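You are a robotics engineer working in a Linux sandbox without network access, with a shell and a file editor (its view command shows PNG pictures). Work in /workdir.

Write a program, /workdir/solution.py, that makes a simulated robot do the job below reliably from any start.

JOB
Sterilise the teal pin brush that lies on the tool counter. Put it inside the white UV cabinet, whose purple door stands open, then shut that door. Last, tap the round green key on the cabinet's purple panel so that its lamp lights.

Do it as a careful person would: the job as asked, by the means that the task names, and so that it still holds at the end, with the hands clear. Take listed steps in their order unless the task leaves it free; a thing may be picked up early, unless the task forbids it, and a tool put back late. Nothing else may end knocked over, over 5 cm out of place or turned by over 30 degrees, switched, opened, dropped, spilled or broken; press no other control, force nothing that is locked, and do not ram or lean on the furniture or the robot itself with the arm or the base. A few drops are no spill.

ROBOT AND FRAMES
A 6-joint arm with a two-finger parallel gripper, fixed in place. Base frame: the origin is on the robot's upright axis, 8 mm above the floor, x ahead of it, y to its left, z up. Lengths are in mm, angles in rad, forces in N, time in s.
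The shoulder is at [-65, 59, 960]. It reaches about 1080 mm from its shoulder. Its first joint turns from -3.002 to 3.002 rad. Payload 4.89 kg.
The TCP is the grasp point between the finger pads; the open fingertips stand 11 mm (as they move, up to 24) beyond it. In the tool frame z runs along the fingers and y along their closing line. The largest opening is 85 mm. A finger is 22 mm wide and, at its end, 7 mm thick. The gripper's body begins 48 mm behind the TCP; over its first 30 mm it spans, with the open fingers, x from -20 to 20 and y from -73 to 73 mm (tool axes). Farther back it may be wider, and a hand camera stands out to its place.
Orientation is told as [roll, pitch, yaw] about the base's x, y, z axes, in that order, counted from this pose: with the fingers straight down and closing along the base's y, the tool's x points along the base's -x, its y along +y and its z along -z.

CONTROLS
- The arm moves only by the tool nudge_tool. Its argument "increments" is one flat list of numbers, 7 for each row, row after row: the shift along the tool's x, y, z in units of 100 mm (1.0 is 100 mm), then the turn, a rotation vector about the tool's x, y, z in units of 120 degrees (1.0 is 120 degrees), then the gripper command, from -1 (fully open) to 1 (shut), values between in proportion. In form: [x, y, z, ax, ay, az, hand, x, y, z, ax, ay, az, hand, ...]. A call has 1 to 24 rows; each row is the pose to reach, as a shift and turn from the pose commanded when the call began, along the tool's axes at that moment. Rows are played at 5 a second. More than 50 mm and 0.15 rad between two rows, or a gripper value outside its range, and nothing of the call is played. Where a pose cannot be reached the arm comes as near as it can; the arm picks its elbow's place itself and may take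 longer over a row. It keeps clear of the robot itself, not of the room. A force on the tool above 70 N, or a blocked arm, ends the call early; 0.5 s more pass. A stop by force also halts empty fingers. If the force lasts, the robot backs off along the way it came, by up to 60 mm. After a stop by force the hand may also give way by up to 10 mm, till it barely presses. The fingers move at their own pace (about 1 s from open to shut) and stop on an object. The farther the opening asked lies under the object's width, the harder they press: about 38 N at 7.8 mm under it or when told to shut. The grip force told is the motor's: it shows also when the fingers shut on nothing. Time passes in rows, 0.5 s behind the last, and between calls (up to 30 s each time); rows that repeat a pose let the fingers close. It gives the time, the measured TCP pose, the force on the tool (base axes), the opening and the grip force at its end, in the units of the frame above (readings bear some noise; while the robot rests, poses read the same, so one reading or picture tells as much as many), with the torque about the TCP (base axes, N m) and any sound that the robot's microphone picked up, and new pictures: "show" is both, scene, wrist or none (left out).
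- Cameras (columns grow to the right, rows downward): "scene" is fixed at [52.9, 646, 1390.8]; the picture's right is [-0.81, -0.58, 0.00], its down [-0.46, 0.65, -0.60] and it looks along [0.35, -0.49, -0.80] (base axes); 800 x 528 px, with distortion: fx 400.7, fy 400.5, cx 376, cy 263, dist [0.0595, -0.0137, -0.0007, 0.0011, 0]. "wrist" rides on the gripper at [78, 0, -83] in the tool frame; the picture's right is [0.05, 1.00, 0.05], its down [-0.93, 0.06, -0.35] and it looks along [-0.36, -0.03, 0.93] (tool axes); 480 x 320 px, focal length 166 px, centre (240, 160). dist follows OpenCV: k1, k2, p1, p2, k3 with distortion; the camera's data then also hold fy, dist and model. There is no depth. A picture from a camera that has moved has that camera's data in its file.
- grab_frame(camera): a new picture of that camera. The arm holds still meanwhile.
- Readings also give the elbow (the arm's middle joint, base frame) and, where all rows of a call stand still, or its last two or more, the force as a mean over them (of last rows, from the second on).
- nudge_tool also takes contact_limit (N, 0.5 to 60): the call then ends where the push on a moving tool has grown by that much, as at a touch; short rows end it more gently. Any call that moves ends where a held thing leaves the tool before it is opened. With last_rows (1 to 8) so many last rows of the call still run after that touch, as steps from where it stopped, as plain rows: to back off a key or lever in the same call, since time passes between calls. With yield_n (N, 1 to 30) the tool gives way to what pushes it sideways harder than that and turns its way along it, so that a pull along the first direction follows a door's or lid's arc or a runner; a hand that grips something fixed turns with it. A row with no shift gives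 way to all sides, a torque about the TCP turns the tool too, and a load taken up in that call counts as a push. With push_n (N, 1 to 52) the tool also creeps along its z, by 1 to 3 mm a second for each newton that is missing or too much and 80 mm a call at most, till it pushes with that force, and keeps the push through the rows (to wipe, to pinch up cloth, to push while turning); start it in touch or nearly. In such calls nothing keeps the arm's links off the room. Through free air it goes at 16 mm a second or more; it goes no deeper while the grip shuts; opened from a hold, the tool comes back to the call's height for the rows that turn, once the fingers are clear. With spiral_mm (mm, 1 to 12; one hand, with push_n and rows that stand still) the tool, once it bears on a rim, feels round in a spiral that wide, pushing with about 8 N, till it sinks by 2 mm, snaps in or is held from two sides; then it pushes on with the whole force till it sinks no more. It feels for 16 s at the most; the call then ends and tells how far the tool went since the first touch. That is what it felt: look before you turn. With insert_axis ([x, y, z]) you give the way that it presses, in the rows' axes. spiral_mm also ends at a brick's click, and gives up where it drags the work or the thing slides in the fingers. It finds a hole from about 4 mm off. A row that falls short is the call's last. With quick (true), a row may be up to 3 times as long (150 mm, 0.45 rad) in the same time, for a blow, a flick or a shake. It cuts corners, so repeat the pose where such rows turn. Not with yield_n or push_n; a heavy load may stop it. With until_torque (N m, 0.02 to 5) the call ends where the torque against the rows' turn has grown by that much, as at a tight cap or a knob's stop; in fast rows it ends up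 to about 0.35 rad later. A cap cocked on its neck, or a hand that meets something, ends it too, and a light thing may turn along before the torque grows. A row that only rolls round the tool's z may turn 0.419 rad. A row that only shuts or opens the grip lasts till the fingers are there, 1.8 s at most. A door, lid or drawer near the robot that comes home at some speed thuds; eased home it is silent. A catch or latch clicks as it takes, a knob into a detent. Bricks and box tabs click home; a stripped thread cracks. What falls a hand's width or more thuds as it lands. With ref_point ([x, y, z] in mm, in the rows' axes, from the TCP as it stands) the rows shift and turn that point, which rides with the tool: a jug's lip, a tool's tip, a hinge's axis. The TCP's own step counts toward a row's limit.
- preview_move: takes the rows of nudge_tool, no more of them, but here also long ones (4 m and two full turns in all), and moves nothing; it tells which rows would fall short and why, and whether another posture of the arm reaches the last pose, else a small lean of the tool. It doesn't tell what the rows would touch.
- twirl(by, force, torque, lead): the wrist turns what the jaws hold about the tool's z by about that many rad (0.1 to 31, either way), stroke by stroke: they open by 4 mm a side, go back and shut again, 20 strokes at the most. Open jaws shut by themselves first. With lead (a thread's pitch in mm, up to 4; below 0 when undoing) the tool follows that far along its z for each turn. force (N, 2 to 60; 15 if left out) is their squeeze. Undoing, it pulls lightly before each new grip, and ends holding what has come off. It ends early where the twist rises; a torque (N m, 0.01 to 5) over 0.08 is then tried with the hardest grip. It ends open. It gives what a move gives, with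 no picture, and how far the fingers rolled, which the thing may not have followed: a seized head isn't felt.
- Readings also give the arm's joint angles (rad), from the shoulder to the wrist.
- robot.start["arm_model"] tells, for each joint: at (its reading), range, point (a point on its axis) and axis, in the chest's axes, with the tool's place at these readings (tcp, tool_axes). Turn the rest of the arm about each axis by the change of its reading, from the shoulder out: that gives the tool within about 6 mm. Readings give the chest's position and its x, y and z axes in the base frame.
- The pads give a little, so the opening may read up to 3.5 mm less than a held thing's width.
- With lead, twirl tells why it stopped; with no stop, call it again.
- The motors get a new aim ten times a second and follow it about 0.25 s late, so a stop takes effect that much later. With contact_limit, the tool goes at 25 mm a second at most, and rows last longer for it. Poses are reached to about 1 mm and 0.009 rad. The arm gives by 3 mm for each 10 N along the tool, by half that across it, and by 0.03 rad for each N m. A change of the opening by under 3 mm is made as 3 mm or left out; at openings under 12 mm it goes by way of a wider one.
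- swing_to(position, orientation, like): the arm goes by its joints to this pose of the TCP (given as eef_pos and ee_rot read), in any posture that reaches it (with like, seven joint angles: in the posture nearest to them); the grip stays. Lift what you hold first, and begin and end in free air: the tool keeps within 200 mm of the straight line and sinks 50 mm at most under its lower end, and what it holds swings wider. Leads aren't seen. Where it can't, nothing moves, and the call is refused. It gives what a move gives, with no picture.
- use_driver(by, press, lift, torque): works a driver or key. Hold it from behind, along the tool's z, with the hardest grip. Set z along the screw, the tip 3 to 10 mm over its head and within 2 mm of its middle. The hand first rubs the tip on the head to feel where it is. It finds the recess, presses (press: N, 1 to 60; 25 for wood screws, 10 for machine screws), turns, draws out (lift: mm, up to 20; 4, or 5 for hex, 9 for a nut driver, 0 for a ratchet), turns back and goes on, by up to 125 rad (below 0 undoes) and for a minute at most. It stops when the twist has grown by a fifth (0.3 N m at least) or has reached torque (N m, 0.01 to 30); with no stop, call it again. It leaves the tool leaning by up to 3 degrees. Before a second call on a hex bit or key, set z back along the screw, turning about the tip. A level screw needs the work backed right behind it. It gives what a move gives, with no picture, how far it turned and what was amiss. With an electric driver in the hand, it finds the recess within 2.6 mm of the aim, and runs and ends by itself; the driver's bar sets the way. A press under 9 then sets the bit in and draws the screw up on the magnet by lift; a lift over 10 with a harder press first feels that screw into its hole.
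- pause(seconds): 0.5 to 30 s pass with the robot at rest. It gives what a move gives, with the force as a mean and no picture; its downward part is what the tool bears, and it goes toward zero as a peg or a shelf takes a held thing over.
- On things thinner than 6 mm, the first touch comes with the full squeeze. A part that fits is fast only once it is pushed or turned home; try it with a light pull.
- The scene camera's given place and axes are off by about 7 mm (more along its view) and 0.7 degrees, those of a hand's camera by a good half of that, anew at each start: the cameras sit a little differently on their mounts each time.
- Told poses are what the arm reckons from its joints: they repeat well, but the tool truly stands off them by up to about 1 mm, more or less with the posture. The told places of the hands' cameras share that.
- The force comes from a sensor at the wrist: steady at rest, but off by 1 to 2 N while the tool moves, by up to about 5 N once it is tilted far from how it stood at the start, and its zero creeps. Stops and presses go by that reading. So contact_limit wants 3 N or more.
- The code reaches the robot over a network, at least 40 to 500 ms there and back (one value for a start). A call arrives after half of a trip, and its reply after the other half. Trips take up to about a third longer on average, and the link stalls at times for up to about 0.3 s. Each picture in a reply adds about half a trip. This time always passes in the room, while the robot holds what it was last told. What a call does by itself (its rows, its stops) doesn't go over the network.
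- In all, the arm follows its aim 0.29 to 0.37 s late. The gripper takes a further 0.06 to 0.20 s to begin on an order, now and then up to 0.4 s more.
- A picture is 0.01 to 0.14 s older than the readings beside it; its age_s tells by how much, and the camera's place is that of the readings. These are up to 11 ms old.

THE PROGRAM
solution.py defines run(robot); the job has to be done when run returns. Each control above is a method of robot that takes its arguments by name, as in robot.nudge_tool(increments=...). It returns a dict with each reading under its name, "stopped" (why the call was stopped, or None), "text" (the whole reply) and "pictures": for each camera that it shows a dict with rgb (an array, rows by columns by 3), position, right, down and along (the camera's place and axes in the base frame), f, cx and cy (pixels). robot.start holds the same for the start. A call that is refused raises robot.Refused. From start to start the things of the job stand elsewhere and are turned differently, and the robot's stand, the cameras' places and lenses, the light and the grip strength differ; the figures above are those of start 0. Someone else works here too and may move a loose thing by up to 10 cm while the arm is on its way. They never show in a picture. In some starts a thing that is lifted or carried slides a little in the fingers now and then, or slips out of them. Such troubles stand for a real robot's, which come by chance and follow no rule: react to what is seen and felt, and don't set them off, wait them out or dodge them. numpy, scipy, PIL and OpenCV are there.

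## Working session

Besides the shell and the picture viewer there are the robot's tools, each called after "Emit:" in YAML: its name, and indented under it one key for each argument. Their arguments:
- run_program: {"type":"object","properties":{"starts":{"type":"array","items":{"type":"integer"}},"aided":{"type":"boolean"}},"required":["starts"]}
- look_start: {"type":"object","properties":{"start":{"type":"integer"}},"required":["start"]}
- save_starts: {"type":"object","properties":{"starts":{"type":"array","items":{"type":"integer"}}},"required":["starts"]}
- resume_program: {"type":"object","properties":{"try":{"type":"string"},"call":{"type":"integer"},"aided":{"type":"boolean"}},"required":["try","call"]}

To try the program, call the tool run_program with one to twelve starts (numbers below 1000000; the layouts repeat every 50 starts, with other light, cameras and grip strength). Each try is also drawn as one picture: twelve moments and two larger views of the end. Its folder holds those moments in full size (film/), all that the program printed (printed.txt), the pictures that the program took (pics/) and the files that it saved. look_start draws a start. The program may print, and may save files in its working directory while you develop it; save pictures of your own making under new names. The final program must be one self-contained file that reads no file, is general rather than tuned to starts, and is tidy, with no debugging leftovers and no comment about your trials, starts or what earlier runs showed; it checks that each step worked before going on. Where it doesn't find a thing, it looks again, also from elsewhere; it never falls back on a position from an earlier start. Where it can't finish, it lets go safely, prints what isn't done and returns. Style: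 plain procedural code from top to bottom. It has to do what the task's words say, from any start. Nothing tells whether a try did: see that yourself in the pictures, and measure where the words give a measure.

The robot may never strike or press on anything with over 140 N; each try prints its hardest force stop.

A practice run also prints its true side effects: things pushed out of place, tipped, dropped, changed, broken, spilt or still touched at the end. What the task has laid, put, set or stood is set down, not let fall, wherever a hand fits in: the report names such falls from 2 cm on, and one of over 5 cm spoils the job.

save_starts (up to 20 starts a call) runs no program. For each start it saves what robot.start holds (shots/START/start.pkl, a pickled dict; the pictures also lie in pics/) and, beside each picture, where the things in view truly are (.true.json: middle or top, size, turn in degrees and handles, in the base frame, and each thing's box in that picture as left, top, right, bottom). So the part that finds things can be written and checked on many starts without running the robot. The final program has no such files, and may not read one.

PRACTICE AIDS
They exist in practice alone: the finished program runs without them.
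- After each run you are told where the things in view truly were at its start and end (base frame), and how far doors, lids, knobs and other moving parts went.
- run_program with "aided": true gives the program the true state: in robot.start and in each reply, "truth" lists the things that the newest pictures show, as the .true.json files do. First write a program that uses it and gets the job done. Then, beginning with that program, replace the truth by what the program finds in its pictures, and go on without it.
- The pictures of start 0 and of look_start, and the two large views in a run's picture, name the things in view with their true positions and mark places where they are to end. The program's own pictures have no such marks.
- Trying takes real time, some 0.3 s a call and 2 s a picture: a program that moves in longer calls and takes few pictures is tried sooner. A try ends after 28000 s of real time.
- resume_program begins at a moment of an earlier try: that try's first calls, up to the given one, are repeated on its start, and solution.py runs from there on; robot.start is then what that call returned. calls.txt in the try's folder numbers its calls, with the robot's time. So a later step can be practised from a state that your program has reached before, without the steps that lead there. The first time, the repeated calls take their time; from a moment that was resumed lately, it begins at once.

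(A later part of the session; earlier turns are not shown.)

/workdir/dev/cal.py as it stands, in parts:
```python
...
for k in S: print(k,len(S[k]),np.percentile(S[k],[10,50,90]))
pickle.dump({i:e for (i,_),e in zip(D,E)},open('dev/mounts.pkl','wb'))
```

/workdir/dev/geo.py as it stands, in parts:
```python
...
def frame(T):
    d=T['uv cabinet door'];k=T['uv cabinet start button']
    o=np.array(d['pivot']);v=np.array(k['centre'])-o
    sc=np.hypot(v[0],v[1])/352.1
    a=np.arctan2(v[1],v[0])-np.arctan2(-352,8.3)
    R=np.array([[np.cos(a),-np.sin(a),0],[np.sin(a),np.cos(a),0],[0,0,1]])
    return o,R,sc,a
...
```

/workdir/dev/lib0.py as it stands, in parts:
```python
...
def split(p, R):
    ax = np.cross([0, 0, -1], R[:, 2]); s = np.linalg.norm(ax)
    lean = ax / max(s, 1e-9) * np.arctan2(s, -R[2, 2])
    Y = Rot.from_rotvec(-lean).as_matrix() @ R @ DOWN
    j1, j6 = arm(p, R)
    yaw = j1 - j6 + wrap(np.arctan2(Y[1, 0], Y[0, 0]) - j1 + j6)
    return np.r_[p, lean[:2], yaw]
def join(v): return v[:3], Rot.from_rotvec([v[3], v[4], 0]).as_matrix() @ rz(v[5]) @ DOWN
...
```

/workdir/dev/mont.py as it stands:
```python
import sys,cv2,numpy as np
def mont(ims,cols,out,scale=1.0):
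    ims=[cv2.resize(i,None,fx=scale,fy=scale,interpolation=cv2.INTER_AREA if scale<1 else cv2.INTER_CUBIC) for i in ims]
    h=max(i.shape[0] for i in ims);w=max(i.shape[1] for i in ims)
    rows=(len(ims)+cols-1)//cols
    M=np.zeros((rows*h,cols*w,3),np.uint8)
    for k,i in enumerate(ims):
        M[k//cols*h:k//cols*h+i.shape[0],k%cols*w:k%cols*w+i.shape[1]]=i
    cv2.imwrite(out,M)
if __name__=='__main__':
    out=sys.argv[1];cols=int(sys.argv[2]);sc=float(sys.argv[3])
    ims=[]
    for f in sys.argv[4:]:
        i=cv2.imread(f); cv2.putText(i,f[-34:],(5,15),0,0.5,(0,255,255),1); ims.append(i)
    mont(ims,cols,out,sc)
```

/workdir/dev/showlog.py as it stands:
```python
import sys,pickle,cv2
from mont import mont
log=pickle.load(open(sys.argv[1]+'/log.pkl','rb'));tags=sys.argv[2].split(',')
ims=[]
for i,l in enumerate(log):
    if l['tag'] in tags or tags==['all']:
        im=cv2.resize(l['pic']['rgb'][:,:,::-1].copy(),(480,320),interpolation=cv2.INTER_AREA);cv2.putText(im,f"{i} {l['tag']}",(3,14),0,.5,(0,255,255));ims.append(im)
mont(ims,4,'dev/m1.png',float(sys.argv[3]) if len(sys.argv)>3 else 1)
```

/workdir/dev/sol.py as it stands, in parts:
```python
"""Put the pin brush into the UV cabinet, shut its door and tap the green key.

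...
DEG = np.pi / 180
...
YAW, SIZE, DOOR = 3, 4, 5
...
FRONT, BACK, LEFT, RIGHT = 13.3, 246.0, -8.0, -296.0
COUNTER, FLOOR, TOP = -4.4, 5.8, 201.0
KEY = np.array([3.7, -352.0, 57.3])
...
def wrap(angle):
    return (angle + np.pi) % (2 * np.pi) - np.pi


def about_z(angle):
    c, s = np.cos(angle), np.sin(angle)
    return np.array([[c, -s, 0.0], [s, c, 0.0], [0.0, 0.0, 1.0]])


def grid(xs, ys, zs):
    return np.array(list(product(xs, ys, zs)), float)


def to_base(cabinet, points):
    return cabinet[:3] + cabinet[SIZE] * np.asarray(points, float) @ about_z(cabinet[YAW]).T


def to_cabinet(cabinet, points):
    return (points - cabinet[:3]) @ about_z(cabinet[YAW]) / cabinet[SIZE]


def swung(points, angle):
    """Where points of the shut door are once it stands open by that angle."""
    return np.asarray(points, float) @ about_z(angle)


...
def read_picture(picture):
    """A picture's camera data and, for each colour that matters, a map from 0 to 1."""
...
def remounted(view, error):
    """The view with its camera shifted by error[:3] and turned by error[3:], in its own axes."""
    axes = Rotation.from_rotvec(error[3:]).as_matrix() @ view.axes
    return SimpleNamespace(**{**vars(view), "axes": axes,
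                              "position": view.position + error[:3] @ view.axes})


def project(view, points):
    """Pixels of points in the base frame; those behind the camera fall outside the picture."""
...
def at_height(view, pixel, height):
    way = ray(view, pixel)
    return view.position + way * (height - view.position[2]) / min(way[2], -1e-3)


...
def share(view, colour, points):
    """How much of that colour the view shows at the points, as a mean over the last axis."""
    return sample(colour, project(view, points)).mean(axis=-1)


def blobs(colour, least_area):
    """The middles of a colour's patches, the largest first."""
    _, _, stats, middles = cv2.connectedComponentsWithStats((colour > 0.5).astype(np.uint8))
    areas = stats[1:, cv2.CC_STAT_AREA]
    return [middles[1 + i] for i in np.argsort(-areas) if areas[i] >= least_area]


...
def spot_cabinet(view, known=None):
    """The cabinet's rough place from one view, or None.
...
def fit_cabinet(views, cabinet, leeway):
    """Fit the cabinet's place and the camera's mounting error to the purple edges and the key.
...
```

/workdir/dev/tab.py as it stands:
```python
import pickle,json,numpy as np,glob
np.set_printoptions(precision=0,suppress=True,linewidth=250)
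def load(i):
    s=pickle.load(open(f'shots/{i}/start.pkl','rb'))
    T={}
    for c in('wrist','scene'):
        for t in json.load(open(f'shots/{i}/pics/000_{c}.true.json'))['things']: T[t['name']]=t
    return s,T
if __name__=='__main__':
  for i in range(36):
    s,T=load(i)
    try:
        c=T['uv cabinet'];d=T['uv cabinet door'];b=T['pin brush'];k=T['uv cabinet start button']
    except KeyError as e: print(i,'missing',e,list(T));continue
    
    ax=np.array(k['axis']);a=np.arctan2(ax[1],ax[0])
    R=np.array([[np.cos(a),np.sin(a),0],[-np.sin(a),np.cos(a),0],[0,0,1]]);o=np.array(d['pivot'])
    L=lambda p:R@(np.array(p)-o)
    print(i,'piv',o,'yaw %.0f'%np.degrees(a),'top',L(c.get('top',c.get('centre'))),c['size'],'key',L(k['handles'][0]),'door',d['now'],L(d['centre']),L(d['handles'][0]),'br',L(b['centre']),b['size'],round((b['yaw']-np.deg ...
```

```bash
cd /workdir; cat > dev/t2.py <<'E'
from geo import load,frame
import time,glob,pickle,sys
from sol import *
np.set_printoptions(precision=1)
for d in sorted(glob.glob('runs/006*')):
    i=int(d.split('start')[1]);s,T=load(i%50);o,R,sc,a=frame(T);true=np.r_[o,a,sc,T['uv cabinet door']['now']*DEG]
    log={l['tag']:read_picture(l['pic']) for l in pickle.load(open(d+'/log.pkl','rb'))}
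    c0=spot_cabinet(log['A'])
    for idx in('A B B2 C','A B B2 C F','A B B2 C G','A B B2 C F G'):
        V=[log[k] for k in idx.split()];t=time.time()
        cab,err=fit_cabinet(V,c0,np.r_[50,50,50,.1,.1,.2,3,3,6,[.4*DEG]*3])
        if cab is None: print(i,'none');continue
        e=lambda p:to_cabinet(true,to_base(cab,p))-p
        print(i,idx[8:].ljust(5),'key',e(KEY),'floor',e([13,-150,6]),'yaw %.1f size %.3f door %.1f'%(wrap(cab[3]-a)/DEG,cab[4]/sc,(cab[5]-true[5])/DEG),err[:3])
E
python3 dev/t2.py; head -5 runs/006_start79/calls.txt runs/006_start29/calls.txt; cat runs/006_start79/pics/000_scene.json; python3 dev/showlog.py runs/006_start29 A,B,B2,C,E,F,G,H 0.8
```

```text
15       key [ 1.  -3.9  7.6] floor [1.5 1.3 6.3] yaw -0.1 size 1.026 door -0.2 [ 1.  -0.7  2.4]
15  F    key [ 1.5 -2.2  0.6] floor [ 2.1 -0.5  0.1] yaw -0.2 size 1.008 door -0.0 [ 0.2 -3.4 14.5]
15  G    key [ 1.8 -2.4  0.2] floor [ 2.3  0.  -0.4] yaw -0.1 size 1.012 door -0.1 [ 0.2 -3.6 13.6]
15  F G  key [ 1.5 -2.1  1.2] floor [ 1.8 -0.4  0.8] yaw -0.1 size 1.008 door -0.0 [-0.1 -3.1 13.9]
19       key [ 0.4 -0.4 -5.2] floor [ 0.5  1.  -5.6] yaw -0.0 size 1.007 door 0.1 [ 4.1 -0.3 -1. ]
19  F    key [-0.6 -0.4 -0.1] floor [-0.8  0.4 -0.3] yaw 0.1 size 1.004 door 0.1 [ 3.5  0.7 -4.8]
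19  G    key [-0.8 -0.5 -1.1] floor [-0.5  0.5 -1.4] yaw -0.1 size 1.005 door 0.2 [ 4.   1.  -4.2]
19  F G  key [-0.4 -0.6 -1.6] floor [-0.2  0.2 -1.8] yaw -0.0 size 1.004 door 0.1 [ 3.9 -0.1 -3.4]
27       key [-1.  -1.9  5.6] floor [-1.6  0.8  4.9] yaw 0.2 size 1.013 door -0.0 [-0.7  0.7  0.3]
27  F    key [-1.2 -1.4  3.5] floor [-1.4 -0.4  3.2] yaw 0.1 size 1.005 door 0.1 [-1.1 -0.4  4.8]
27  G    key [-0.2 -1.5 -0.3] floor [-0.5 -0.  -0.6] yaw 0.1 size 1.007 door 0.1 [-0.5 -2.   7.3]
27  F G  key [-0.3 -1.4  0. ] floor [-0.6 -0.4 -0.2] yaw 0.1 size 1.005 door 0.2 [-0.9 -2.   7.9]
29       key [ 1.8 -0.8 -4.2] floor [ 1.9  0.7 -4.6] yaw 0.0 size 1.008 door -0.2 [ 1.  -1.2 -5.6]
29  F    key [ 1.7 -0.7 -5.3] floor [ 2.1  0.  -5.4] yaw -0.1 size 1.004 door -0.1 [ 1.  -2.1 -3.2]
29  G    key [ 0.4 -0.7  0.4] floor [0.5 0.3 0.2] yaw 0.0 size 1.005 door -0.1 [ 0.6  0.9 -8.7]
29  F G  key [ 0.4 -0.7  0.6] floor [0.3 0.1 0.4] yaw 0.0 size 1.004 door -0.1 [ 0.6  0.9 -8.5]
==> runs/006_start79/calls.txt <==
1 1.0 s nudge_tool
2 1.3 s grab_frame
3 2.8 s nudge_tool
4 3.0 s grab_frame
5 4.2 s nudge_tool

==> runs/006_start29/calls.txt <==
1 3.1 s nudge_tool
2 3.5 s grab_frame
3 5.2 s nudge_tool
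4 5.6 s grab_frame
5 9.0 s nudge_tool
{"position": [222.2, -501.9, 1663.5], "right": [-0.6638, -0.7479, 0.0], "down": [-0.6992, 0.6205, -0.3551], "along": [0.2656, -0.2357, -0.9348], "f": 299.5, "cx": 405.0, "cy": 272.5, "fy": 300.2, "dist": [0.0674, -0.0286, -0.0004, 0.001, 0], "model": "radial", "age_s": 0.031}Traceback (most recent call last):
  File "/workdir/dev/t2.py", line 11, in <module>
    cab,err=fit_cabinet(V,c0,np.r_[50,50,50,.1,.1,.2,3,3,6,[.4*DEG]*3])
            ~~~~~~~~~~~^^^^^^^^^^^^^^^^^^^^^^^^^^^^^^^^^^^^^^^^^^^^^^^^
  File "/workdir/dev/sol.py", line 247, in fit_cabinet
    place, error = np.split(first + change * leeway, 2)
                            ~~~~~~^~~~~~~~~~~~~~~~~
ValueError: operands could not be broadcast together with shapes (7,) (12,) 
```

View /workdir/dev/m1.png

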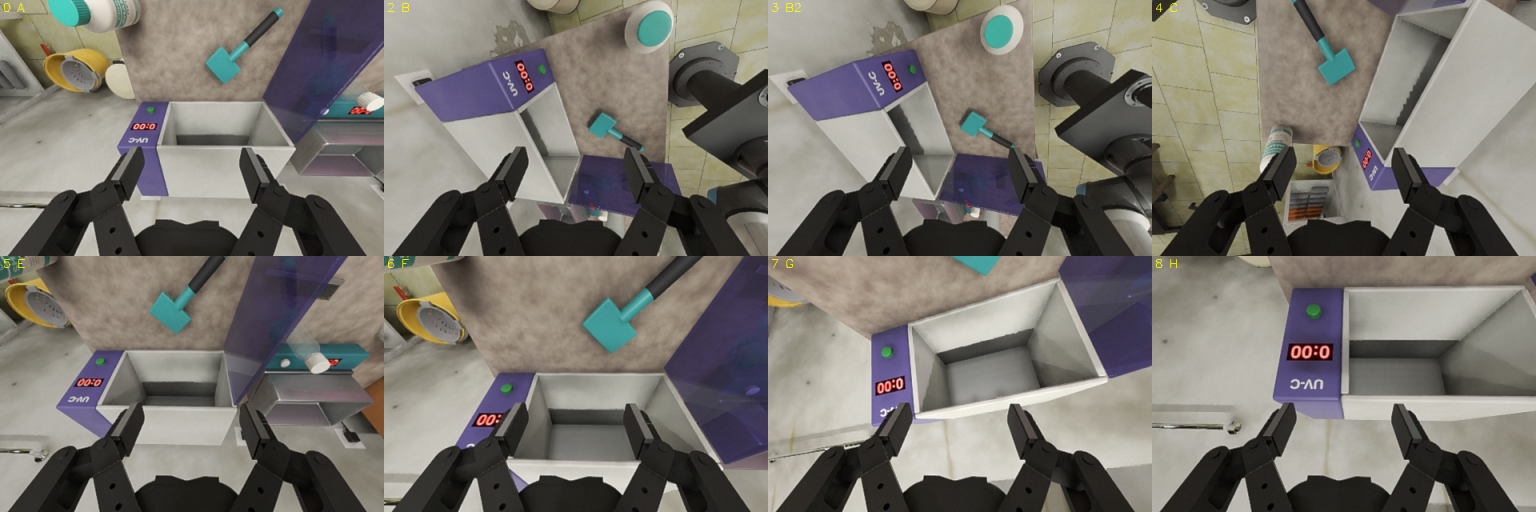

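```bash
cd /workdir; python3 - <<'E'
import pickle,sys
sys.path.insert(0,'dev')
from geo import *
s,T=load(29);o,R,sc,a=frame(T)
for r in('29','79'):
  print([(l['tag'],((l['pose'][0]-o)@R/sc).round().tolist()) for l in pickle.load(open(f'runs/006_start{r}/log.pkl','rb'))])
E
cat runs/006_start79/pics/000_wrist.json; echo; cat runs/006_start79/printed.txt; python3 dev/mont.py dev/m1.png 3 0.8 runs/006_start79/pics/000_scene.png runs/006_start79/pics/000_wrist.png runs/006_start79/pics/002_wrist.png
```

```text
[('A', [-130.0, -220.0, 345.0]), ('A2', [-130.0, -265.0, 345.0]), ('B', [-150.0, -300.0, 330.0]), ('B2', [-191.0, -292.0, 330.0]), ('C', [-151.0, -170.0, 320.0]), ('E', [-150.0, -90.0, 301.0]), ('F', [-110.0, -201.0, 199.0]), ('G', [-111.0, -199.0, 220.0]), ('H', [-49.0, -300.0, 231.0])]
[('A', [-266.0, -608.0, 243.0]), ('A2', [-254.0, -575.0, 253.0]), ('B', [-254.0, -575.0, 253.0]), ('B2', [-254.0, -575.0, 253.0]), ('C', [-254.0, -575.0, 253.0]), ('E', [-254.0, -575.0, 253.0]), ('F', [-254.0, -575.0, 253.0]), ('G', [-254.0, -575.0, 253.0]), ('H', [-254.0, -575.0, 253.0])]
{"position": [-297.3, -741.7, 1217.8], "right": [0.0422, 0.9989, -0.0205], "down": [0.8959, -0.0287, 0.4433], "along": [0.4422, -0.0371, -0.8962], "f": 174.7, "cx": 240.0, "cy": 160.0, "age_s": 0.038}
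```

View /workdir/dev/m1.png

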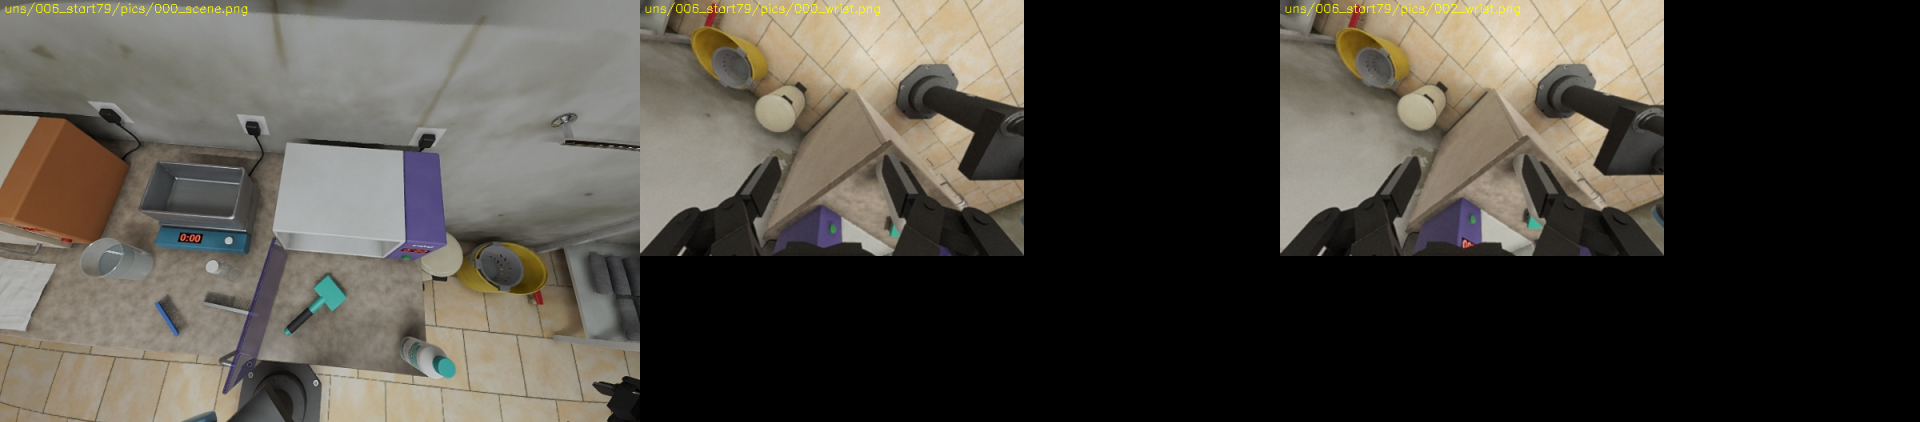

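```bash
cd /workdir; cat > src/d_brush.py <<'E'


# ---------------------------------------------------------------- finding the brush and clutter

def on_brush(brush, size, points):
    """Base-frame places of points on a brush [x, y, z of its feet, heading], or on many."""
    brush = np.asarray(brush)[..., None, :]
    c, s = np.cos(brush[..., 3]), np.sin(brush[..., 3])
    x, y, z = size * np.asarray(points, float).T
    return brush[..., :3] + np.stack([c * x - s * y, s * x + c * y, z + 0 * c], axis=-1)


def along_handle(xs, ys):
    """Points level with the handle's axis, which rises from its end to the head."""
    points = grid(xs, ys, [19.0])
    points[:, 2] += 0.07 * points[:, 0]
    return points


def brush_score(view, brushes, size):
    """How well each brush matches the teal head, neck and cap and the black sleeve (0 to 1)."""
    head = grid([39, 51, 64, 77, 89], np.linspace(-37, 37, 5), [28])
    neck = along_handle([-2, 6, 14, 22, 30], [-7, 0, 7])
    cap = along_handle([-91, -87], [-6, 0, 6])
    sleeve = along_handle(np.linspace(-78, -13, 7), [-8, 0, 8])
    beside_sleeve = along_handle(np.linspace(-78, -13, 7), [-15, 15])
    beside_teal = np.vstack([grid([42, 64, 86], [-47, 47], [28]),
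                             grid([28, 100], [-34, -22, 22, 34], [28]),
                             along_handle([-88, 2, 14], [-15, 15]), along_handle([-99], [0])])

    def seen(colour, points):
        return share(view, colour, on_brush(brushes, size, points))

    return (0.25 * seen(view.teal, head) + 0.3 * seen(view.teal, neck) + 0.15 * seen(view.teal, cap)
            + 0.3 * seen(view.dark, sleeve) - 0.1 * seen(view.dark, beside_sleeve)
            - 0.35 * seen(view.teal, beside_teal) - 0.35 * seen(view.teal, sleeve))


def climb(score, best, steps):
    """Improve best by ever smaller steps along its axes and their diagonals."""
    moves = np.unique(np.array(list(product((-1, 0, 1), repeat=len(best)))) * steps, axis=0)
    for scale in np.repeat([1, 0.5, 0.25, 0.12], 4):
        tried = best + scale * moves
        best = tried[score(tried).argmax()]
    return best


def find_brush(view, cabinet):
    """The brush, on the counter or in the cabinet, as [x, y, z of its feet, heading], or None."""
    size = cabinet[SIZE]

    def resting(places):
        brushes = np.insert(places, 2, 0.0, axis=-1)
        depth = to_cabinet(cabinet, brushes[..., :3])[..., 0]
        brushes[..., 2] = cabinet[2] + size * np.interp(depth, [-85, 0, 100], [COUNTER, 2, FLOOR])
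        across = np.cos(brushes[..., 3] - cabinet[YAW]) * 93 + depth < FRONT
        brushes[..., 2] = np.where(across, cabinet[2] + size * COUNTER, brushes[..., 2])
        return brushes

    def score(places):
        return brush_score(view, resting(places), size)

    found = []
    for pixel in blobs(view.teal, 12)[:8]:
        spot = at_height(view, pixel, cabinet[2] + 22 * size)
        guesses = np.array([[spot[0] - back * np.cos(heading), spot[1] - back * np.sin(heading),
                             heading]
                            for back in (-88, 15, 45, 60) for heading in np.arange(0, 360, 6) * DEG])
        found.append(climb(score, guesses[score(guesses).argmax()], [5, 5, 4 * DEG]))
    best = max(found, key=score, default=None)
    return None if best is None or score(best) < 0.5 else resting(best)


def find_clutter(left, right, cabinet):
    """Points on things that stand round the work, from two views side by side."""
    baseline = right.position - left.position
    across = baseline / np.linalg.norm(baseline)
    down = np.cross(left.axes[2], across)
    down /= np.linalg.norm(down)
    axes = np.array([across, down, np.cross(across, down)])
    shifts = 80
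    rows, columns = np.mgrid[:left.rgb.shape[0], -shifts:left.rgb.shape[1]]
    ways = np.dstack([(np.dstack([columns, rows]) - left.centre) / left.focus, np.ones(rows.shape)])
    ways = ways @ axes
    pair = [cv2.remap(view.rgb, project(view, view.position + 1000 * ways).astype(np.float32), None,
                      cv2.INTER_LINEAR, borderMode=cv2.BORDER_REPLICATE).astype(np.uint8)
            for view in (left, right)]
    matcher = cv2.StereoSGBM_create(0, shifts, 5, 600, 2400, disp12MaxDiff=1, uniquenessRatio=15,
                                    speckleWindowSize=200, speckleRange=1,
                                    mode=cv2.STEREO_SGBM_MODE_HH)
    shift = matcher.compute(*pair) / 16
    grey = pair[0].mean(axis=2)
    sure = (shift > 8) & (np.abs(cv2.Sobel(grey, cv2.CV_64F, 1, 0)) > 25)
    sure &= cv2.erode((shift > 8).astype(np.uint8), np.ones((3, 3))) > 0
    depth = left.focus[0] * np.linalg.norm(baseline) / shift[sure]
    points = left.position + ways[sure] * depth[:, None]
    x, y, z = to_cabinet(cabinet, points).T
    beyond_door = swung(np.c_[x, y, z], -cabinet[DOOR])[:, 0] < -60
    outside_swing = (np.hypot(x, y) > 335) | beyond_door & (y > 0)
    return points[outside_swing & (x < -25) & (x > -330) & (z > 55) & (z < 310)]
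E
cat src/[a-d]_*.py > dev/sol.py
cat > dev/t3.py <<'E'
from geo import load,frame
import time,glob,pickle,sys
from sol import *
np.set_printoptions(precision=1)
E=pickle.load(open('dev/mounts.pkl','rb'))
for d in sorted(glob.glob('runs/00[45]*')):
    i=int(d.split('start')[1]);s,T=load(i%50);o,R,sc,a=frame(T);true=np.r_[o,a,sc,T['uv cabinet door']['now']*DEG]
    out=[]
    for l in pickle.load(open(d+'/log.pkl','rb')):
        if l['cam']!='wrist' or l['tag'] not in('A','pre','after','inside'): continue
        t=[t for t in l['truth'] if t['name']=='pin brush']
        v=remounted(read_picture(l['pic']),E[i]);b=find_brush(v,true)
        if b is None or not t: out.append(f"{l['tag']} {b is not None} {bool(t)}");continue
        h=t[0]['yaw']*DEG;e=(b[:3]-t[0]['centre'])@about_z(h)
        out.append('%s %.0f %.0f %.0fd s%.2f'%(l['tag'],e[0],e[1],wrap(b[3]-h)/DEG,brush_score(v,b,sc)))
    print(i,' | '.join(out))
from mont import mont
ims=[]
for d in sorted(glob.glob('runs/006*')):
    i=int(d.split('start')[1]);s,T=load(i%50);o,R,sc,a=frame(T);true=np.r_[o,a,sc,T['uv cabinet door']['now']*DEG]
    if i==79: continue
    log={l['tag']:read_picture(l['pic']) for l in pickle.load(open(d+'/log.pkl','rb'))}
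    cab,err=fit_cabinet([log[k] for k in 'A B B2 C G'.split()],spot_cabinet(log['A']),np.r_[50,50,50,.1,.1,.2,3,3,6,[.4*DEG]*3])
    for l,r in(('A2','A'),('B','B2')):
        P=to_cabinet(cab,find_clutter(remounted(log[l],err),remounted(log[r],err),cab))
        im=np.zeros((200,600,3),np.uint8)
        for x,y,z in P: cv2.circle(im,(int(250-y/2),int(10-x/2)),1,(int(255-z*.8),128,int(z*.8)),-1)
        cv2.rectangle(im,(250,0),(450,4),(255,255,255));cv2.putText(im,f'{i} {l} {len(P)} {P[:,2].max() if len(P) else 0:.0f}',(3,190),0,.5,(255,255,255));ims.append(im)
mont(ims,2,'dev/m1.png',.8)
E
time python3 dev/t3.py
```

```text
2 A -2 1 0d s0.94 | pre 0 -1 0d s0.78 | after 1 -2 1d s0.87 | pre 11 1 -0d s0.76 | inside 19 -1 0d s0.68
12 A 0 -2 0d s0.92 | pre 0 -0 1d s0.90 | after 1 -1 1d s0.92 | pre 12 1 0d s0.75 | inside -0 -2 1d s0.63
15 A -3 2 0d s0.86 | pre -4 1 0d s0.88 | after -1 -1 -1d s0.82 | pre 11 -1 1d s0.71 | inside -5 -2 1d s0.76
18 A 1 -3 0d s0.74 | pre 5 -3 -1d s0.90 | after 2 -1 0d s0.90 | pre 15 0 -1d s0.75 | inside 20 -1 -0d s0.62
19 A 1 1 0d s0.84 | pre 2 1 -1d s0.89 | after 1 -0 1d s0.89 | pre 13 0 0d s0.76 | inside 21 0 0d s0.68
22 A -1 3 0d s0.84 | pre 0 1 -0d s0.88 | after 0 -1 1d s0.88 | pre 12 -0 1d s0.76 | inside 20 0 -1d s0.69
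24 A 1 -1 0d s0.90 | pre 1 -1 0d s0.92 | after 1 1 -1d s0.95 | pre 13 -0 0d s0.77 | inside 18 -1 0d s0.68
27 A 1 2 -1d s0.86 | pre 2 -0 -0d s0.92 | after 1 -0 -1d s0.86 | pre 11 -2 0d s0.71 | inside 1 1 -2d s0.88
4 A 2 -2 0d s0.71 | pre 1 -1 1d s0.89 | after 2 0 1d s0.91 | pre 15 0 0d s0.74 | inside 20 1 1d s0.66
real	0m7.354s
user	0m6.943s
sys	0m0.514s
```

View /workdir/dev/m1.png

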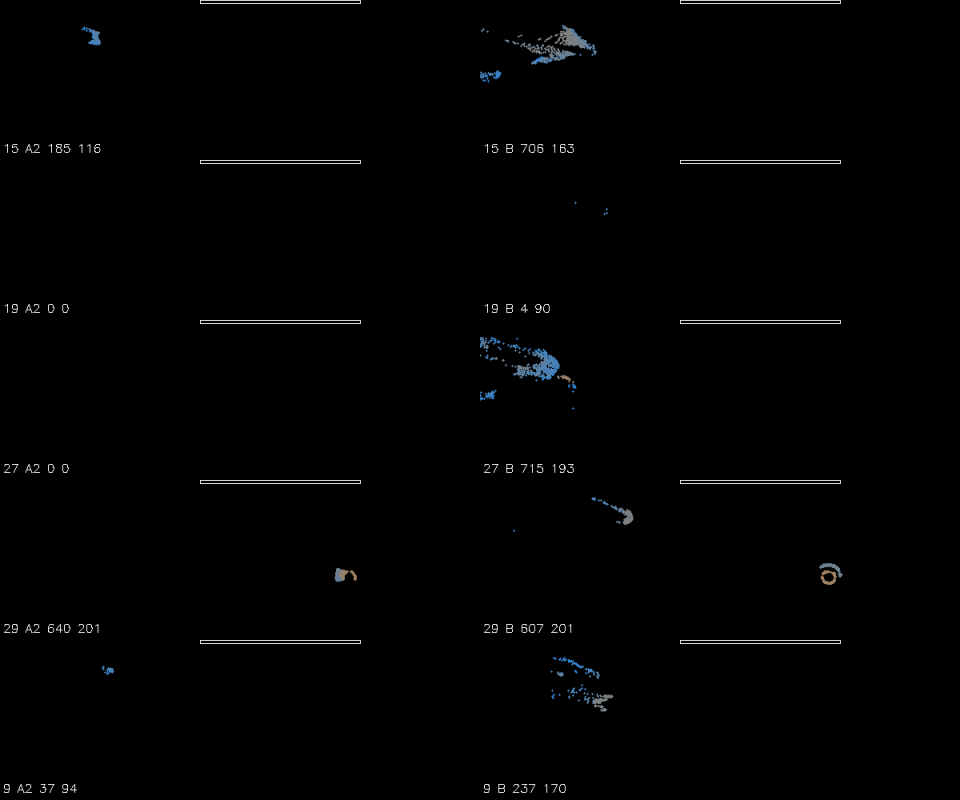

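```bash
cd /workdir && ls . src dev runs && cat src/a_head.py src/b_geo.py src/c_see.py src/d_brush.py
```

```text
.:
dev
pics
runs
shots
solution.py
src
start0

dev:
cal.py
crop.py
crop2.py
ev0.py
geo.py
lib0.py
m1.png
m2.png
mech0.py
mont.py
mounts.pkl
oth.py
plan0.py
rect.py
rect2.py
showlog.py
sol.py
t1.py
t2.py
t3.py
tab.py
tab2.py

runs:
003_start0
004_start2
005_start12
005_start15
005_start18
005_start19
005_start22
005_start24
005_start27
005_start4
006_start15
006_start19
006_start27
006_start29
006_start79
006_start9

src:
a_head.py
b_geo.py
c_see.py
d_brush.py
"""Put the pin brush into the UV cabinet, shut its door and tap the green key.

Lengths are in mm and angles in rad. The cabinet's frame has its origin at the foot of the door's
hinge, x into the cabinet, y to the left and z up. Shapes are given in that frame at nominal size;
the actual size and place are measured in the pictures.
"""
from itertools import product
from types import SimpleNamespace

import cv2
import numpy as np
from scipy import ndimage
from scipy.optimize import least_squares
from scipy.spatial import cKDTree
from scipy.spatial.transform import Rotation

DEG = np.pi / 180
UP = np.array([0.0, 0.0, 1.0])
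FINGERS_DOWN = np.diag([-1.0, 1.0, -1.0])

# A cabinet's place is the vector [x, y, z, yaw, size, door angle].
YAW, SIZE, DOOR = 3, 4, 5

# The cabinet's shape; a box is its lowest and its highest corner, the door's as when shut.
FRONT, BACK, LEFT, RIGHT = 13.3, 246.0, -8.0, -296.0
COUNTER, FLOOR, TOP = -4.4, 5.8, 201.0
KEY = np.array([3.7, -352.0, 57.3])
PANEL = np.array([[15.0, -396.5, -2.2], [258.5, -307.2, 199.3]])
LEAF = np.array([[2.6, -302.7, 0.3], [9.8, -0.7, 198.0]])
HANDLE = np.array([[-44.0, -274.0, 35.0], [0.0, -258.0, 165.0]])
WALLS = np.array([[[FRONT, -398, COUNTER], [260, RIGHT, TOP]],
                  [[FRONT, LEFT, COUNTER], [260, 2, TOP]],
                  [[FRONT, RIGHT, TOP - 10], [260, LEFT, TOP]],
                  [[BACK, RIGHT, COUNTER], [260, LEFT, TOP]]])


class Unfinished(Exception):
    """The job cannot go on."""


# ---------------------------------------------------------------- frames

def wrap(angle):
    return (angle + np.pi) % (2 * np.pi) - np.pi


def about_z(angle):
    c, s = np.cos(angle), np.sin(angle)
    return np.array([[c, -s, 0.0], [s, c, 0.0], [0.0, 0.0, 1.0]])


def grid(xs, ys, zs):
    return np.array(list(product(xs, ys, zs)), float)


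def to_base(cabinet, points):
    return cabinet[:3] + cabinet[SIZE] * np.asarray(points, float) @ about_z(cabinet[YAW]).T


def to_cabinet(cabinet, points):
    return (points - cabinet[:3]) @ about_z(cabinet[YAW]) / cabinet[SIZE]


def swung(points, angle):
    """Where points of the shut door are once it stands open by that angle."""
    return np.asarray(points, float) @ about_z(angle)


# ---------------------------------------------------------------- pictures

def read_picture(picture):
    """A picture's camera data and, for each colour that matters, a map from 0 to 1."""
    rgb = cv2.GaussianBlur(np.asarray(picture["rgb"], np.float32), (0, 0), 0.7)
    light = rgb.min(axis=2)
    white = np.median(rgb[light >= np.percentile(light, 70)], axis=0) + 1
    red, green, blue = np.moveaxis(rgb * 170 / white + 10, 2, 0)

    def ramp(value, low, high):
        return np.clip((value - low) / (high - low), 0, 1)

    over_red, over_blue = np.log(green / red), np.log(green / blue)
    return SimpleNamespace(
        rgb=rgb,
        position=np.array(picture["position"], float),
        axes=np.array([picture["right"], picture["down"], picture["along"]], float),
        focus=np.array([picture["f"], picture.get("fy", picture["f"])]),
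        centre=np.array([picture["cx"], picture["cy"]]) - 0.5,
        dist=np.array(picture.get("dist", np.zeros(5)), float),
        blueness=blue - green,
        purple=ramp(-over_blue, 0.15, 0.35) * ramp(-over_red, -0.25, -0.05),
        teal=ramp(over_red, 0.2, 0.6) * ramp(over_red - 2 * np.abs(over_blue), -0.1, 0.1),
        green=ramp(over_red, 0.15, 0.5) * ramp(over_blue, 0.1, 0.3),
        red=ramp(np.log(red / np.maximum(green, blue)), 0.2, 0.5),
        dark=ramp(-np.maximum(red, green), -105, -65))


def remounted(view, error):
    """The view with its camera shifted by error[:3] and turned by error[3:], in its own axes."""
    axes = Rotation.from_rotvec(error[3:]).as_matrix() @ view.axes
    return SimpleNamespace(**{**vars(view), "axes": axes,
                              "position": view.position + error[:3] @ view.axes})


def project(view, points):
    """Pixels of points in the base frame; those behind the camera fall outside the picture."""
    local = (points - view.position) @ view.axes.T
    depth = np.maximum(local[..., 2], 1.0)
    x, y = local[..., 0] / depth, local[..., 1] / depth
    k1, k2, p1, p2, k3 = view.dist
    r2 = np.minimum(x * x + y * y, 2.5)
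    radial = 1 + r2 * (k1 + r2 * (k2 + r2 * k3))
    bent = np.stack([x * radial + 2 * p1 * x * y + p2 * (r2 + 2 * x * x),
                     y * radial + 2 * p2 * x * y + p1 * (r2 + 2 * y * y)], axis=-1)
    return bent * view.focus + view.centre


def ray(view, pixel):
    bent = ((pixel - view.centre) / view.focus).reshape(1, 1, 2)
    way = np.append(cv2.undistortPoints(bent, np.eye(3), view.dist), 1) @ view.axes
    return way / np.linalg.norm(way)


def at_height(view, pixel, height):
    way = ray(view, pixel)
    return view.position + way * (height - view.position[2]) / min(way[2], -1e-3)


def sample(image, pixels, outside=0.0):
    return ndimage.map_coordinates(image, [pixels[..., 1], pixels[..., 0]], order=1, cval=outside)


def share(view, colour, points):
    """How much of that colour the view shows at the points, as a mean over the last axis."""
    return sample(colour, project(view, points)).mean(axis=-1)


def blobs(colour, least_area):
    """The middles of a colour's patches, the largest first."""
    _, _, stats, middles = cv2.connectedComponentsWithStats((colour > 0.5).astype(np.uint8))
    areas = stats[1:, cv2.CC_STAT_AREA]
    return [middles[1 + i] for i in np.argsort(-areas) if areas[i] >= least_area]


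# ---------------------------------------------------------------- finding the cabinet

def spot_cabinet(view, known=None):
    """The cabinet's rough place from one view, or None.

    Each green patch amid purple is tried as the key, at all distances and headings. With a known
    cabinet, its height and size are kept.
    """
    front = grid([FRONT], [-390, -352, -314], [6, 30, 85, 105, 152, 194]) - KEY
    top = grid([30, 85, 140, 195, 245], [-388, -316], [TOP]) - KEY
    digits = grid([FRONT], np.linspace(-378, -326, 7), [120, 128, 136]) - KEY
    around = np.vstack([grid([40, 130, 220], [-294, -200], [TOP]),
                        grid([285], [-380, -324], [TOP]),
                        grid([-5], [-380, -324], [COUNTER])]) - KEY
    leaf = grid([4], np.linspace(-290, -30, 6), [20, 100, 180])
    angles = np.arange(0, 116, 5) * DEG
    leaves = np.array([swung(leaf, angle) for angle in angles]) - KEY
    size = 1.0 if known is None else known[SIZE]
    amid_purple = cv2.blur(view.purple, (31, 31))
    best, best_score = None, 0.6
    for pixel in blobs(view.green, 4):
        if sample(amid_purple, pixel[None])[0] < 0.1:
            continue
        if known is None:
            keys = view.position + np.geomspace(150, 2500, 110)[:, None] * ray(view, pixel)
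        else:
            keys = at_height(view, pixel, to_base(known, KEY)[2])[None]
        for yaw in np.arange(-180, 180, 4) * DEG:
            turn = size * about_z(yaw).T
            if (keys[0] - view.position) @ turn[0] <= 0:
                continue
            doors = share(view, view.purple, keys[:, None, None] + leaves @ turn)
            scores = (share(view, view.purple, keys[:, None] + front @ turn)
                      + share(view, view.purple, keys[:, None] + top @ turn)
                      + share(view, view.red, keys[:, None] + digits @ turn)
                      - share(view, view.purple, keys[:, None] + around @ turn)
                      + doors.max(axis=1) / 2) / 3.5
            i = scores.argmax()
            if scores[i] > best_score:
                best_score = scores[i]
                best = np.r_[keys[i] - KEY @ turn, yaw, size, angles[doors[i].argmax()]]
    return best


def box_outline(box, eye, hidden_face=None):
    """Points on a box's outline as seen from eye, each with one further along and one inside."""
    faces = {(axis, side) for axis, side in product(range(3), range(2))
             if (eye[axis] - box[side, axis]) * (side - 0.5) > 0} - {hidden_face}
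    marks = []
    for (axis, side), other, end in product(sorted(faces), range(3), range(2)):
        if other != axis and (other, end) not in faces:
            along = 3 - axis - other
            for place in np.arange(box[0, along] + 12, box[1, along] - 11, 11):
                point = np.zeros(3)
                point[[axis, other, along]] = box[side, axis], box[end, other], place
                marks.append([point, point + np.eye(3)[along],
                              point + np.eye(3)[other] * (0.5 - end)])
    return np.array(marks).reshape(-1, 3, 3)


def match_outline(view, cabinet, on_door, reach):
    """Seek the purple's edge within reach pixels of the outline of the door or the panel.

    Gives the outline's points that have such an edge, the edge's pixels and its normals.
    """
    angle = cabinet[DOOR] * on_door
    eye = swung(to_cabinet(cabinet, view.position), -angle)
    marks = box_outline(LEAF, eye) if on_door else box_outline(PANEL, eye, hidden_face=(1, 1))
    pixels, further, inside = project(view, to_base(cabinet, swung(marks, angle))).swapaxes(0, 1)
    normals = (further - pixels)[:, ::-1] * [1, -1]
    normals *= np.sign(np.sum(normals * (pixels - inside), axis=1, keepdims=True))
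    normals /= np.linalg.norm(normals, axis=1, keepdims=True) + 1e-9
    steps = np.arange(-reach, reach + 0.1, 0.2)
    lines = pixels[:, None] + steps[:, None] * normals[:, None]
    across = normals[:, None]
    fall = sample(view.blueness, lines - across) - sample(view.blueness, lines + across)
    fall *= ((sample(view.purple, lines - 2.5 * across) > 0.5)
             & (sample(view.purple, lines + 2.5 * across, outside=1.0) < 0.5))
    peak = fall.argmax(axis=1)
    good = (fall.max(axis=1) > 8) & (peak > 0) & (peak < len(steps) - 1)
    glare = 0.3 * normals[good]  # bright surroundings bleed over the darker purple
    return marks[good, 0], lines[good, peak[good]] + glare, normals[good]


def fit_cabinet(views, cabinet, leeway):
    """Fit the cabinet's place and the camera's mounting error to the purple edges and the key.

    leeway tells how far each of these twelve numbers is expected to change. Gives both, or None
    twice where too little of the cabinet agrees with the fit.
    """
    first = np.r_[cabinet, np.zeros(6)]

    def misfit(change, matches):
        place, error = np.split(first + change * leeway, 2)
        moved = [remounted(view, error) for view in views]
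        gaps = [0.3 * change]
        for i, on_door, points, pixels, normals in matches:
            seen = project(moved[i], to_base(place, swung(points, place[DOOR] * on_door)))
            gaps.append(np.sum((seen - pixels) * normals, axis=1) * (0.3 if on_door else 0.5))
        return np.concatenate(gaps)

    change = np.zeros(12)
    for reach in (14, 9, 5, 3, 3):
        place, error = np.split(first + change * leeway, 2)
        matches = []
        for i, view in enumerate(remounted(view, error) for view in views):
            matches += [(i, on_door, *match_outline(view, place, on_door, reach))
                        for on_door in (False, True)]
            middle = KEY + [5, 0, 0]
            matches += [(i, False, np.array([middle, middle]), pixel, 3 * np.eye(2))
                        for pixel in blobs(view.green, 8)
                        if np.linalg.norm(pixel - project(view, to_base(place, middle))) < reach]
        fit = least_squares(misfit, change, loss="soft_l1", f_scale=0.4, args=(matches,))
        change = fit.x
    if np.sum(np.abs(fit.fun[12:]) < 0.6) < 45 * len(views):
        return None, None
    return np.split(first + change * leeway, 2)


# ---------------------------------------------------------------- finding the brush and clutter

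def on_brush(brush, size, points):
    """Base-frame places of points on a brush [x, y, z of its feet, heading], or on many."""
    brush = np.asarray(brush)[..., None, :]
    c, s = np.cos(brush[..., 3]), np.sin(brush[..., 3])
    x, y, z = size * np.asarray(points, float).T
    return brush[..., :3] + np.stack([c * x - s * y, s * x + c * y, z + 0 * c], axis=-1)


def along_handle(xs, ys):
    """Points level with the handle's axis, which rises from its end to the head."""
    points = grid(xs, ys, [19.0])
    points[:, 2] += 0.07 * points[:, 0]
    return points


def brush_score(view, brushes, size):
    """How well each brush matches the teal head, neck and cap and the black sleeve (0 to 1)."""
    head = grid([39, 51, 64, 77, 89], np.linspace(-37, 37, 5), [28])
    neck = along_handle([-2, 6, 14, 22, 30], [-7, 0, 7])
    cap = along_handle([-91, -87], [-6, 0, 6])
    sleeve = along_handle(np.linspace(-78, -13, 7), [-8, 0, 8])
    beside_sleeve = along_handle(np.linspace(-78, -13, 7), [-15, 15])
    beside_teal = np.vstack([grid([42, 64, 86], [-47, 47], [28]),
                             grid([28, 100], [-34, -22, 22, 34], [28]),
                             along_handle([-88, 2, 14], [-15, 15]), along_handle([-99], [0])])

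    def seen(colour, points):
        return share(view, colour, on_brush(brushes, size, points))

    return (0.25 * seen(view.teal, head) + 0.3 * seen(view.teal, neck) + 0.15 * seen(view.teal, cap)
            + 0.3 * seen(view.dark, sleeve) - 0.1 * seen(view.dark, beside_sleeve)
            - 0.35 * seen(view.teal, beside_teal) - 0.35 * seen(view.teal, sleeve))


def climb(score, best, steps):
    """Improve best by ever smaller steps along its axes and their diagonals."""
    moves = np.unique(np.array(list(product((-1, 0, 1), repeat=len(best)))) * steps, axis=0)
    for scale in np.repeat([1, 0.5, 0.25, 0.12], 4):
        tried = best + scale * moves
        best = tried[score(tried).argmax()]
    return best


def find_brush(view, cabinet):
    """The brush, on the counter or in the cabinet, as [x, y, z of its feet, heading], or None."""
    size = cabinet[SIZE]

    def resting(places):
        brushes = np.insert(places, 2, 0.0, axis=-1)
        depth = to_cabinet(cabinet, brushes[..., :3])[..., 0]
        brushes[..., 2] = cabinet[2] + size * np.interp(depth, [-85, 0, 100], [COUNTER, 2, FLOOR])
        across = np.cos(brushes[..., 3] - cabinet[YAW]) * 93 + depth < FRONT
        brushes[..., 2] = np.where(across, cabinet[2] + size * COUNTER, brushes[..., 2])
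        return brushes

    def score(places):
        return brush_score(view, resting(places), size)

    found = []
    for pixel in blobs(view.teal, 12)[:8]:
        spot = at_height(view, pixel, cabinet[2] + 22 * size)
        guesses = np.array([[spot[0] - back * np.cos(heading), spot[1] - back * np.sin(heading),
                             heading]
                            for back in (-88, 15, 45, 60) for heading in np.arange(0, 360, 6) * DEG])
        found.append(climb(score, guesses[score(guesses).argmax()], [5, 5, 4 * DEG]))
    best = max(found, key=score, default=None)
    return None if best is None or score(best) < 0.5 else resting(best)


def find_clutter(left, right, cabinet):
    """Points on things that stand round the work, from two views side by side."""
    baseline = right.position - left.position
    across = baseline / np.linalg.norm(baseline)
    down = np.cross(left.axes[2], across)
    down /= np.linalg.norm(down)
    axes = np.array([across, down, np.cross(across, down)])
    shifts = 80
    rows, columns = np.mgrid[:left.rgb.shape[0], -shifts:left.rgb.shape[1]]
    ways = np.dstack([(np.dstack([columns, rows]) - left.centre) / left.focus, np.ones(rows.shape)])
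    ways = ways @ axes
    pair = [cv2.remap(view.rgb, project(view, view.position + 1000 * ways).astype(np.float32), None,
                      cv2.INTER_LINEAR, borderMode=cv2.BORDER_REPLICATE).astype(np.uint8)
            for view in (left, right)]
    matcher = cv2.StereoSGBM_create(0, shifts, 5, 600, 2400, disp12MaxDiff=1, uniquenessRatio=15,
                                    speckleWindowSize=200, speckleRange=1,
                                    mode=cv2.STEREO_SGBM_MODE_HH)
    shift = matcher.compute(*pair) / 16
    grey = pair[0].mean(axis=2)
    sure = (shift > 8) & (np.abs(cv2.Sobel(grey, cv2.CV_64F, 1, 0)) > 25)
    sure &= cv2.erode((shift > 8).astype(np.uint8), np.ones((3, 3))) > 0
    depth = left.focus[0] * np.linalg.norm(baseline) / shift[sure]
    points = left.position + ways[sure] * depth[:, None]
    x, y, z = to_cabinet(cabinet, points).T
    beyond_door = swung(np.c_[x, y, z], -cabinet[DOOR])[:, 0] < -60
    outside_swing = (np.hypot(x, y) > 335) | beyond_door & (y > 0)
    return points[outside_swing & (x < -25) & (x > -330) & (z > 55) & (z < 310)]
```

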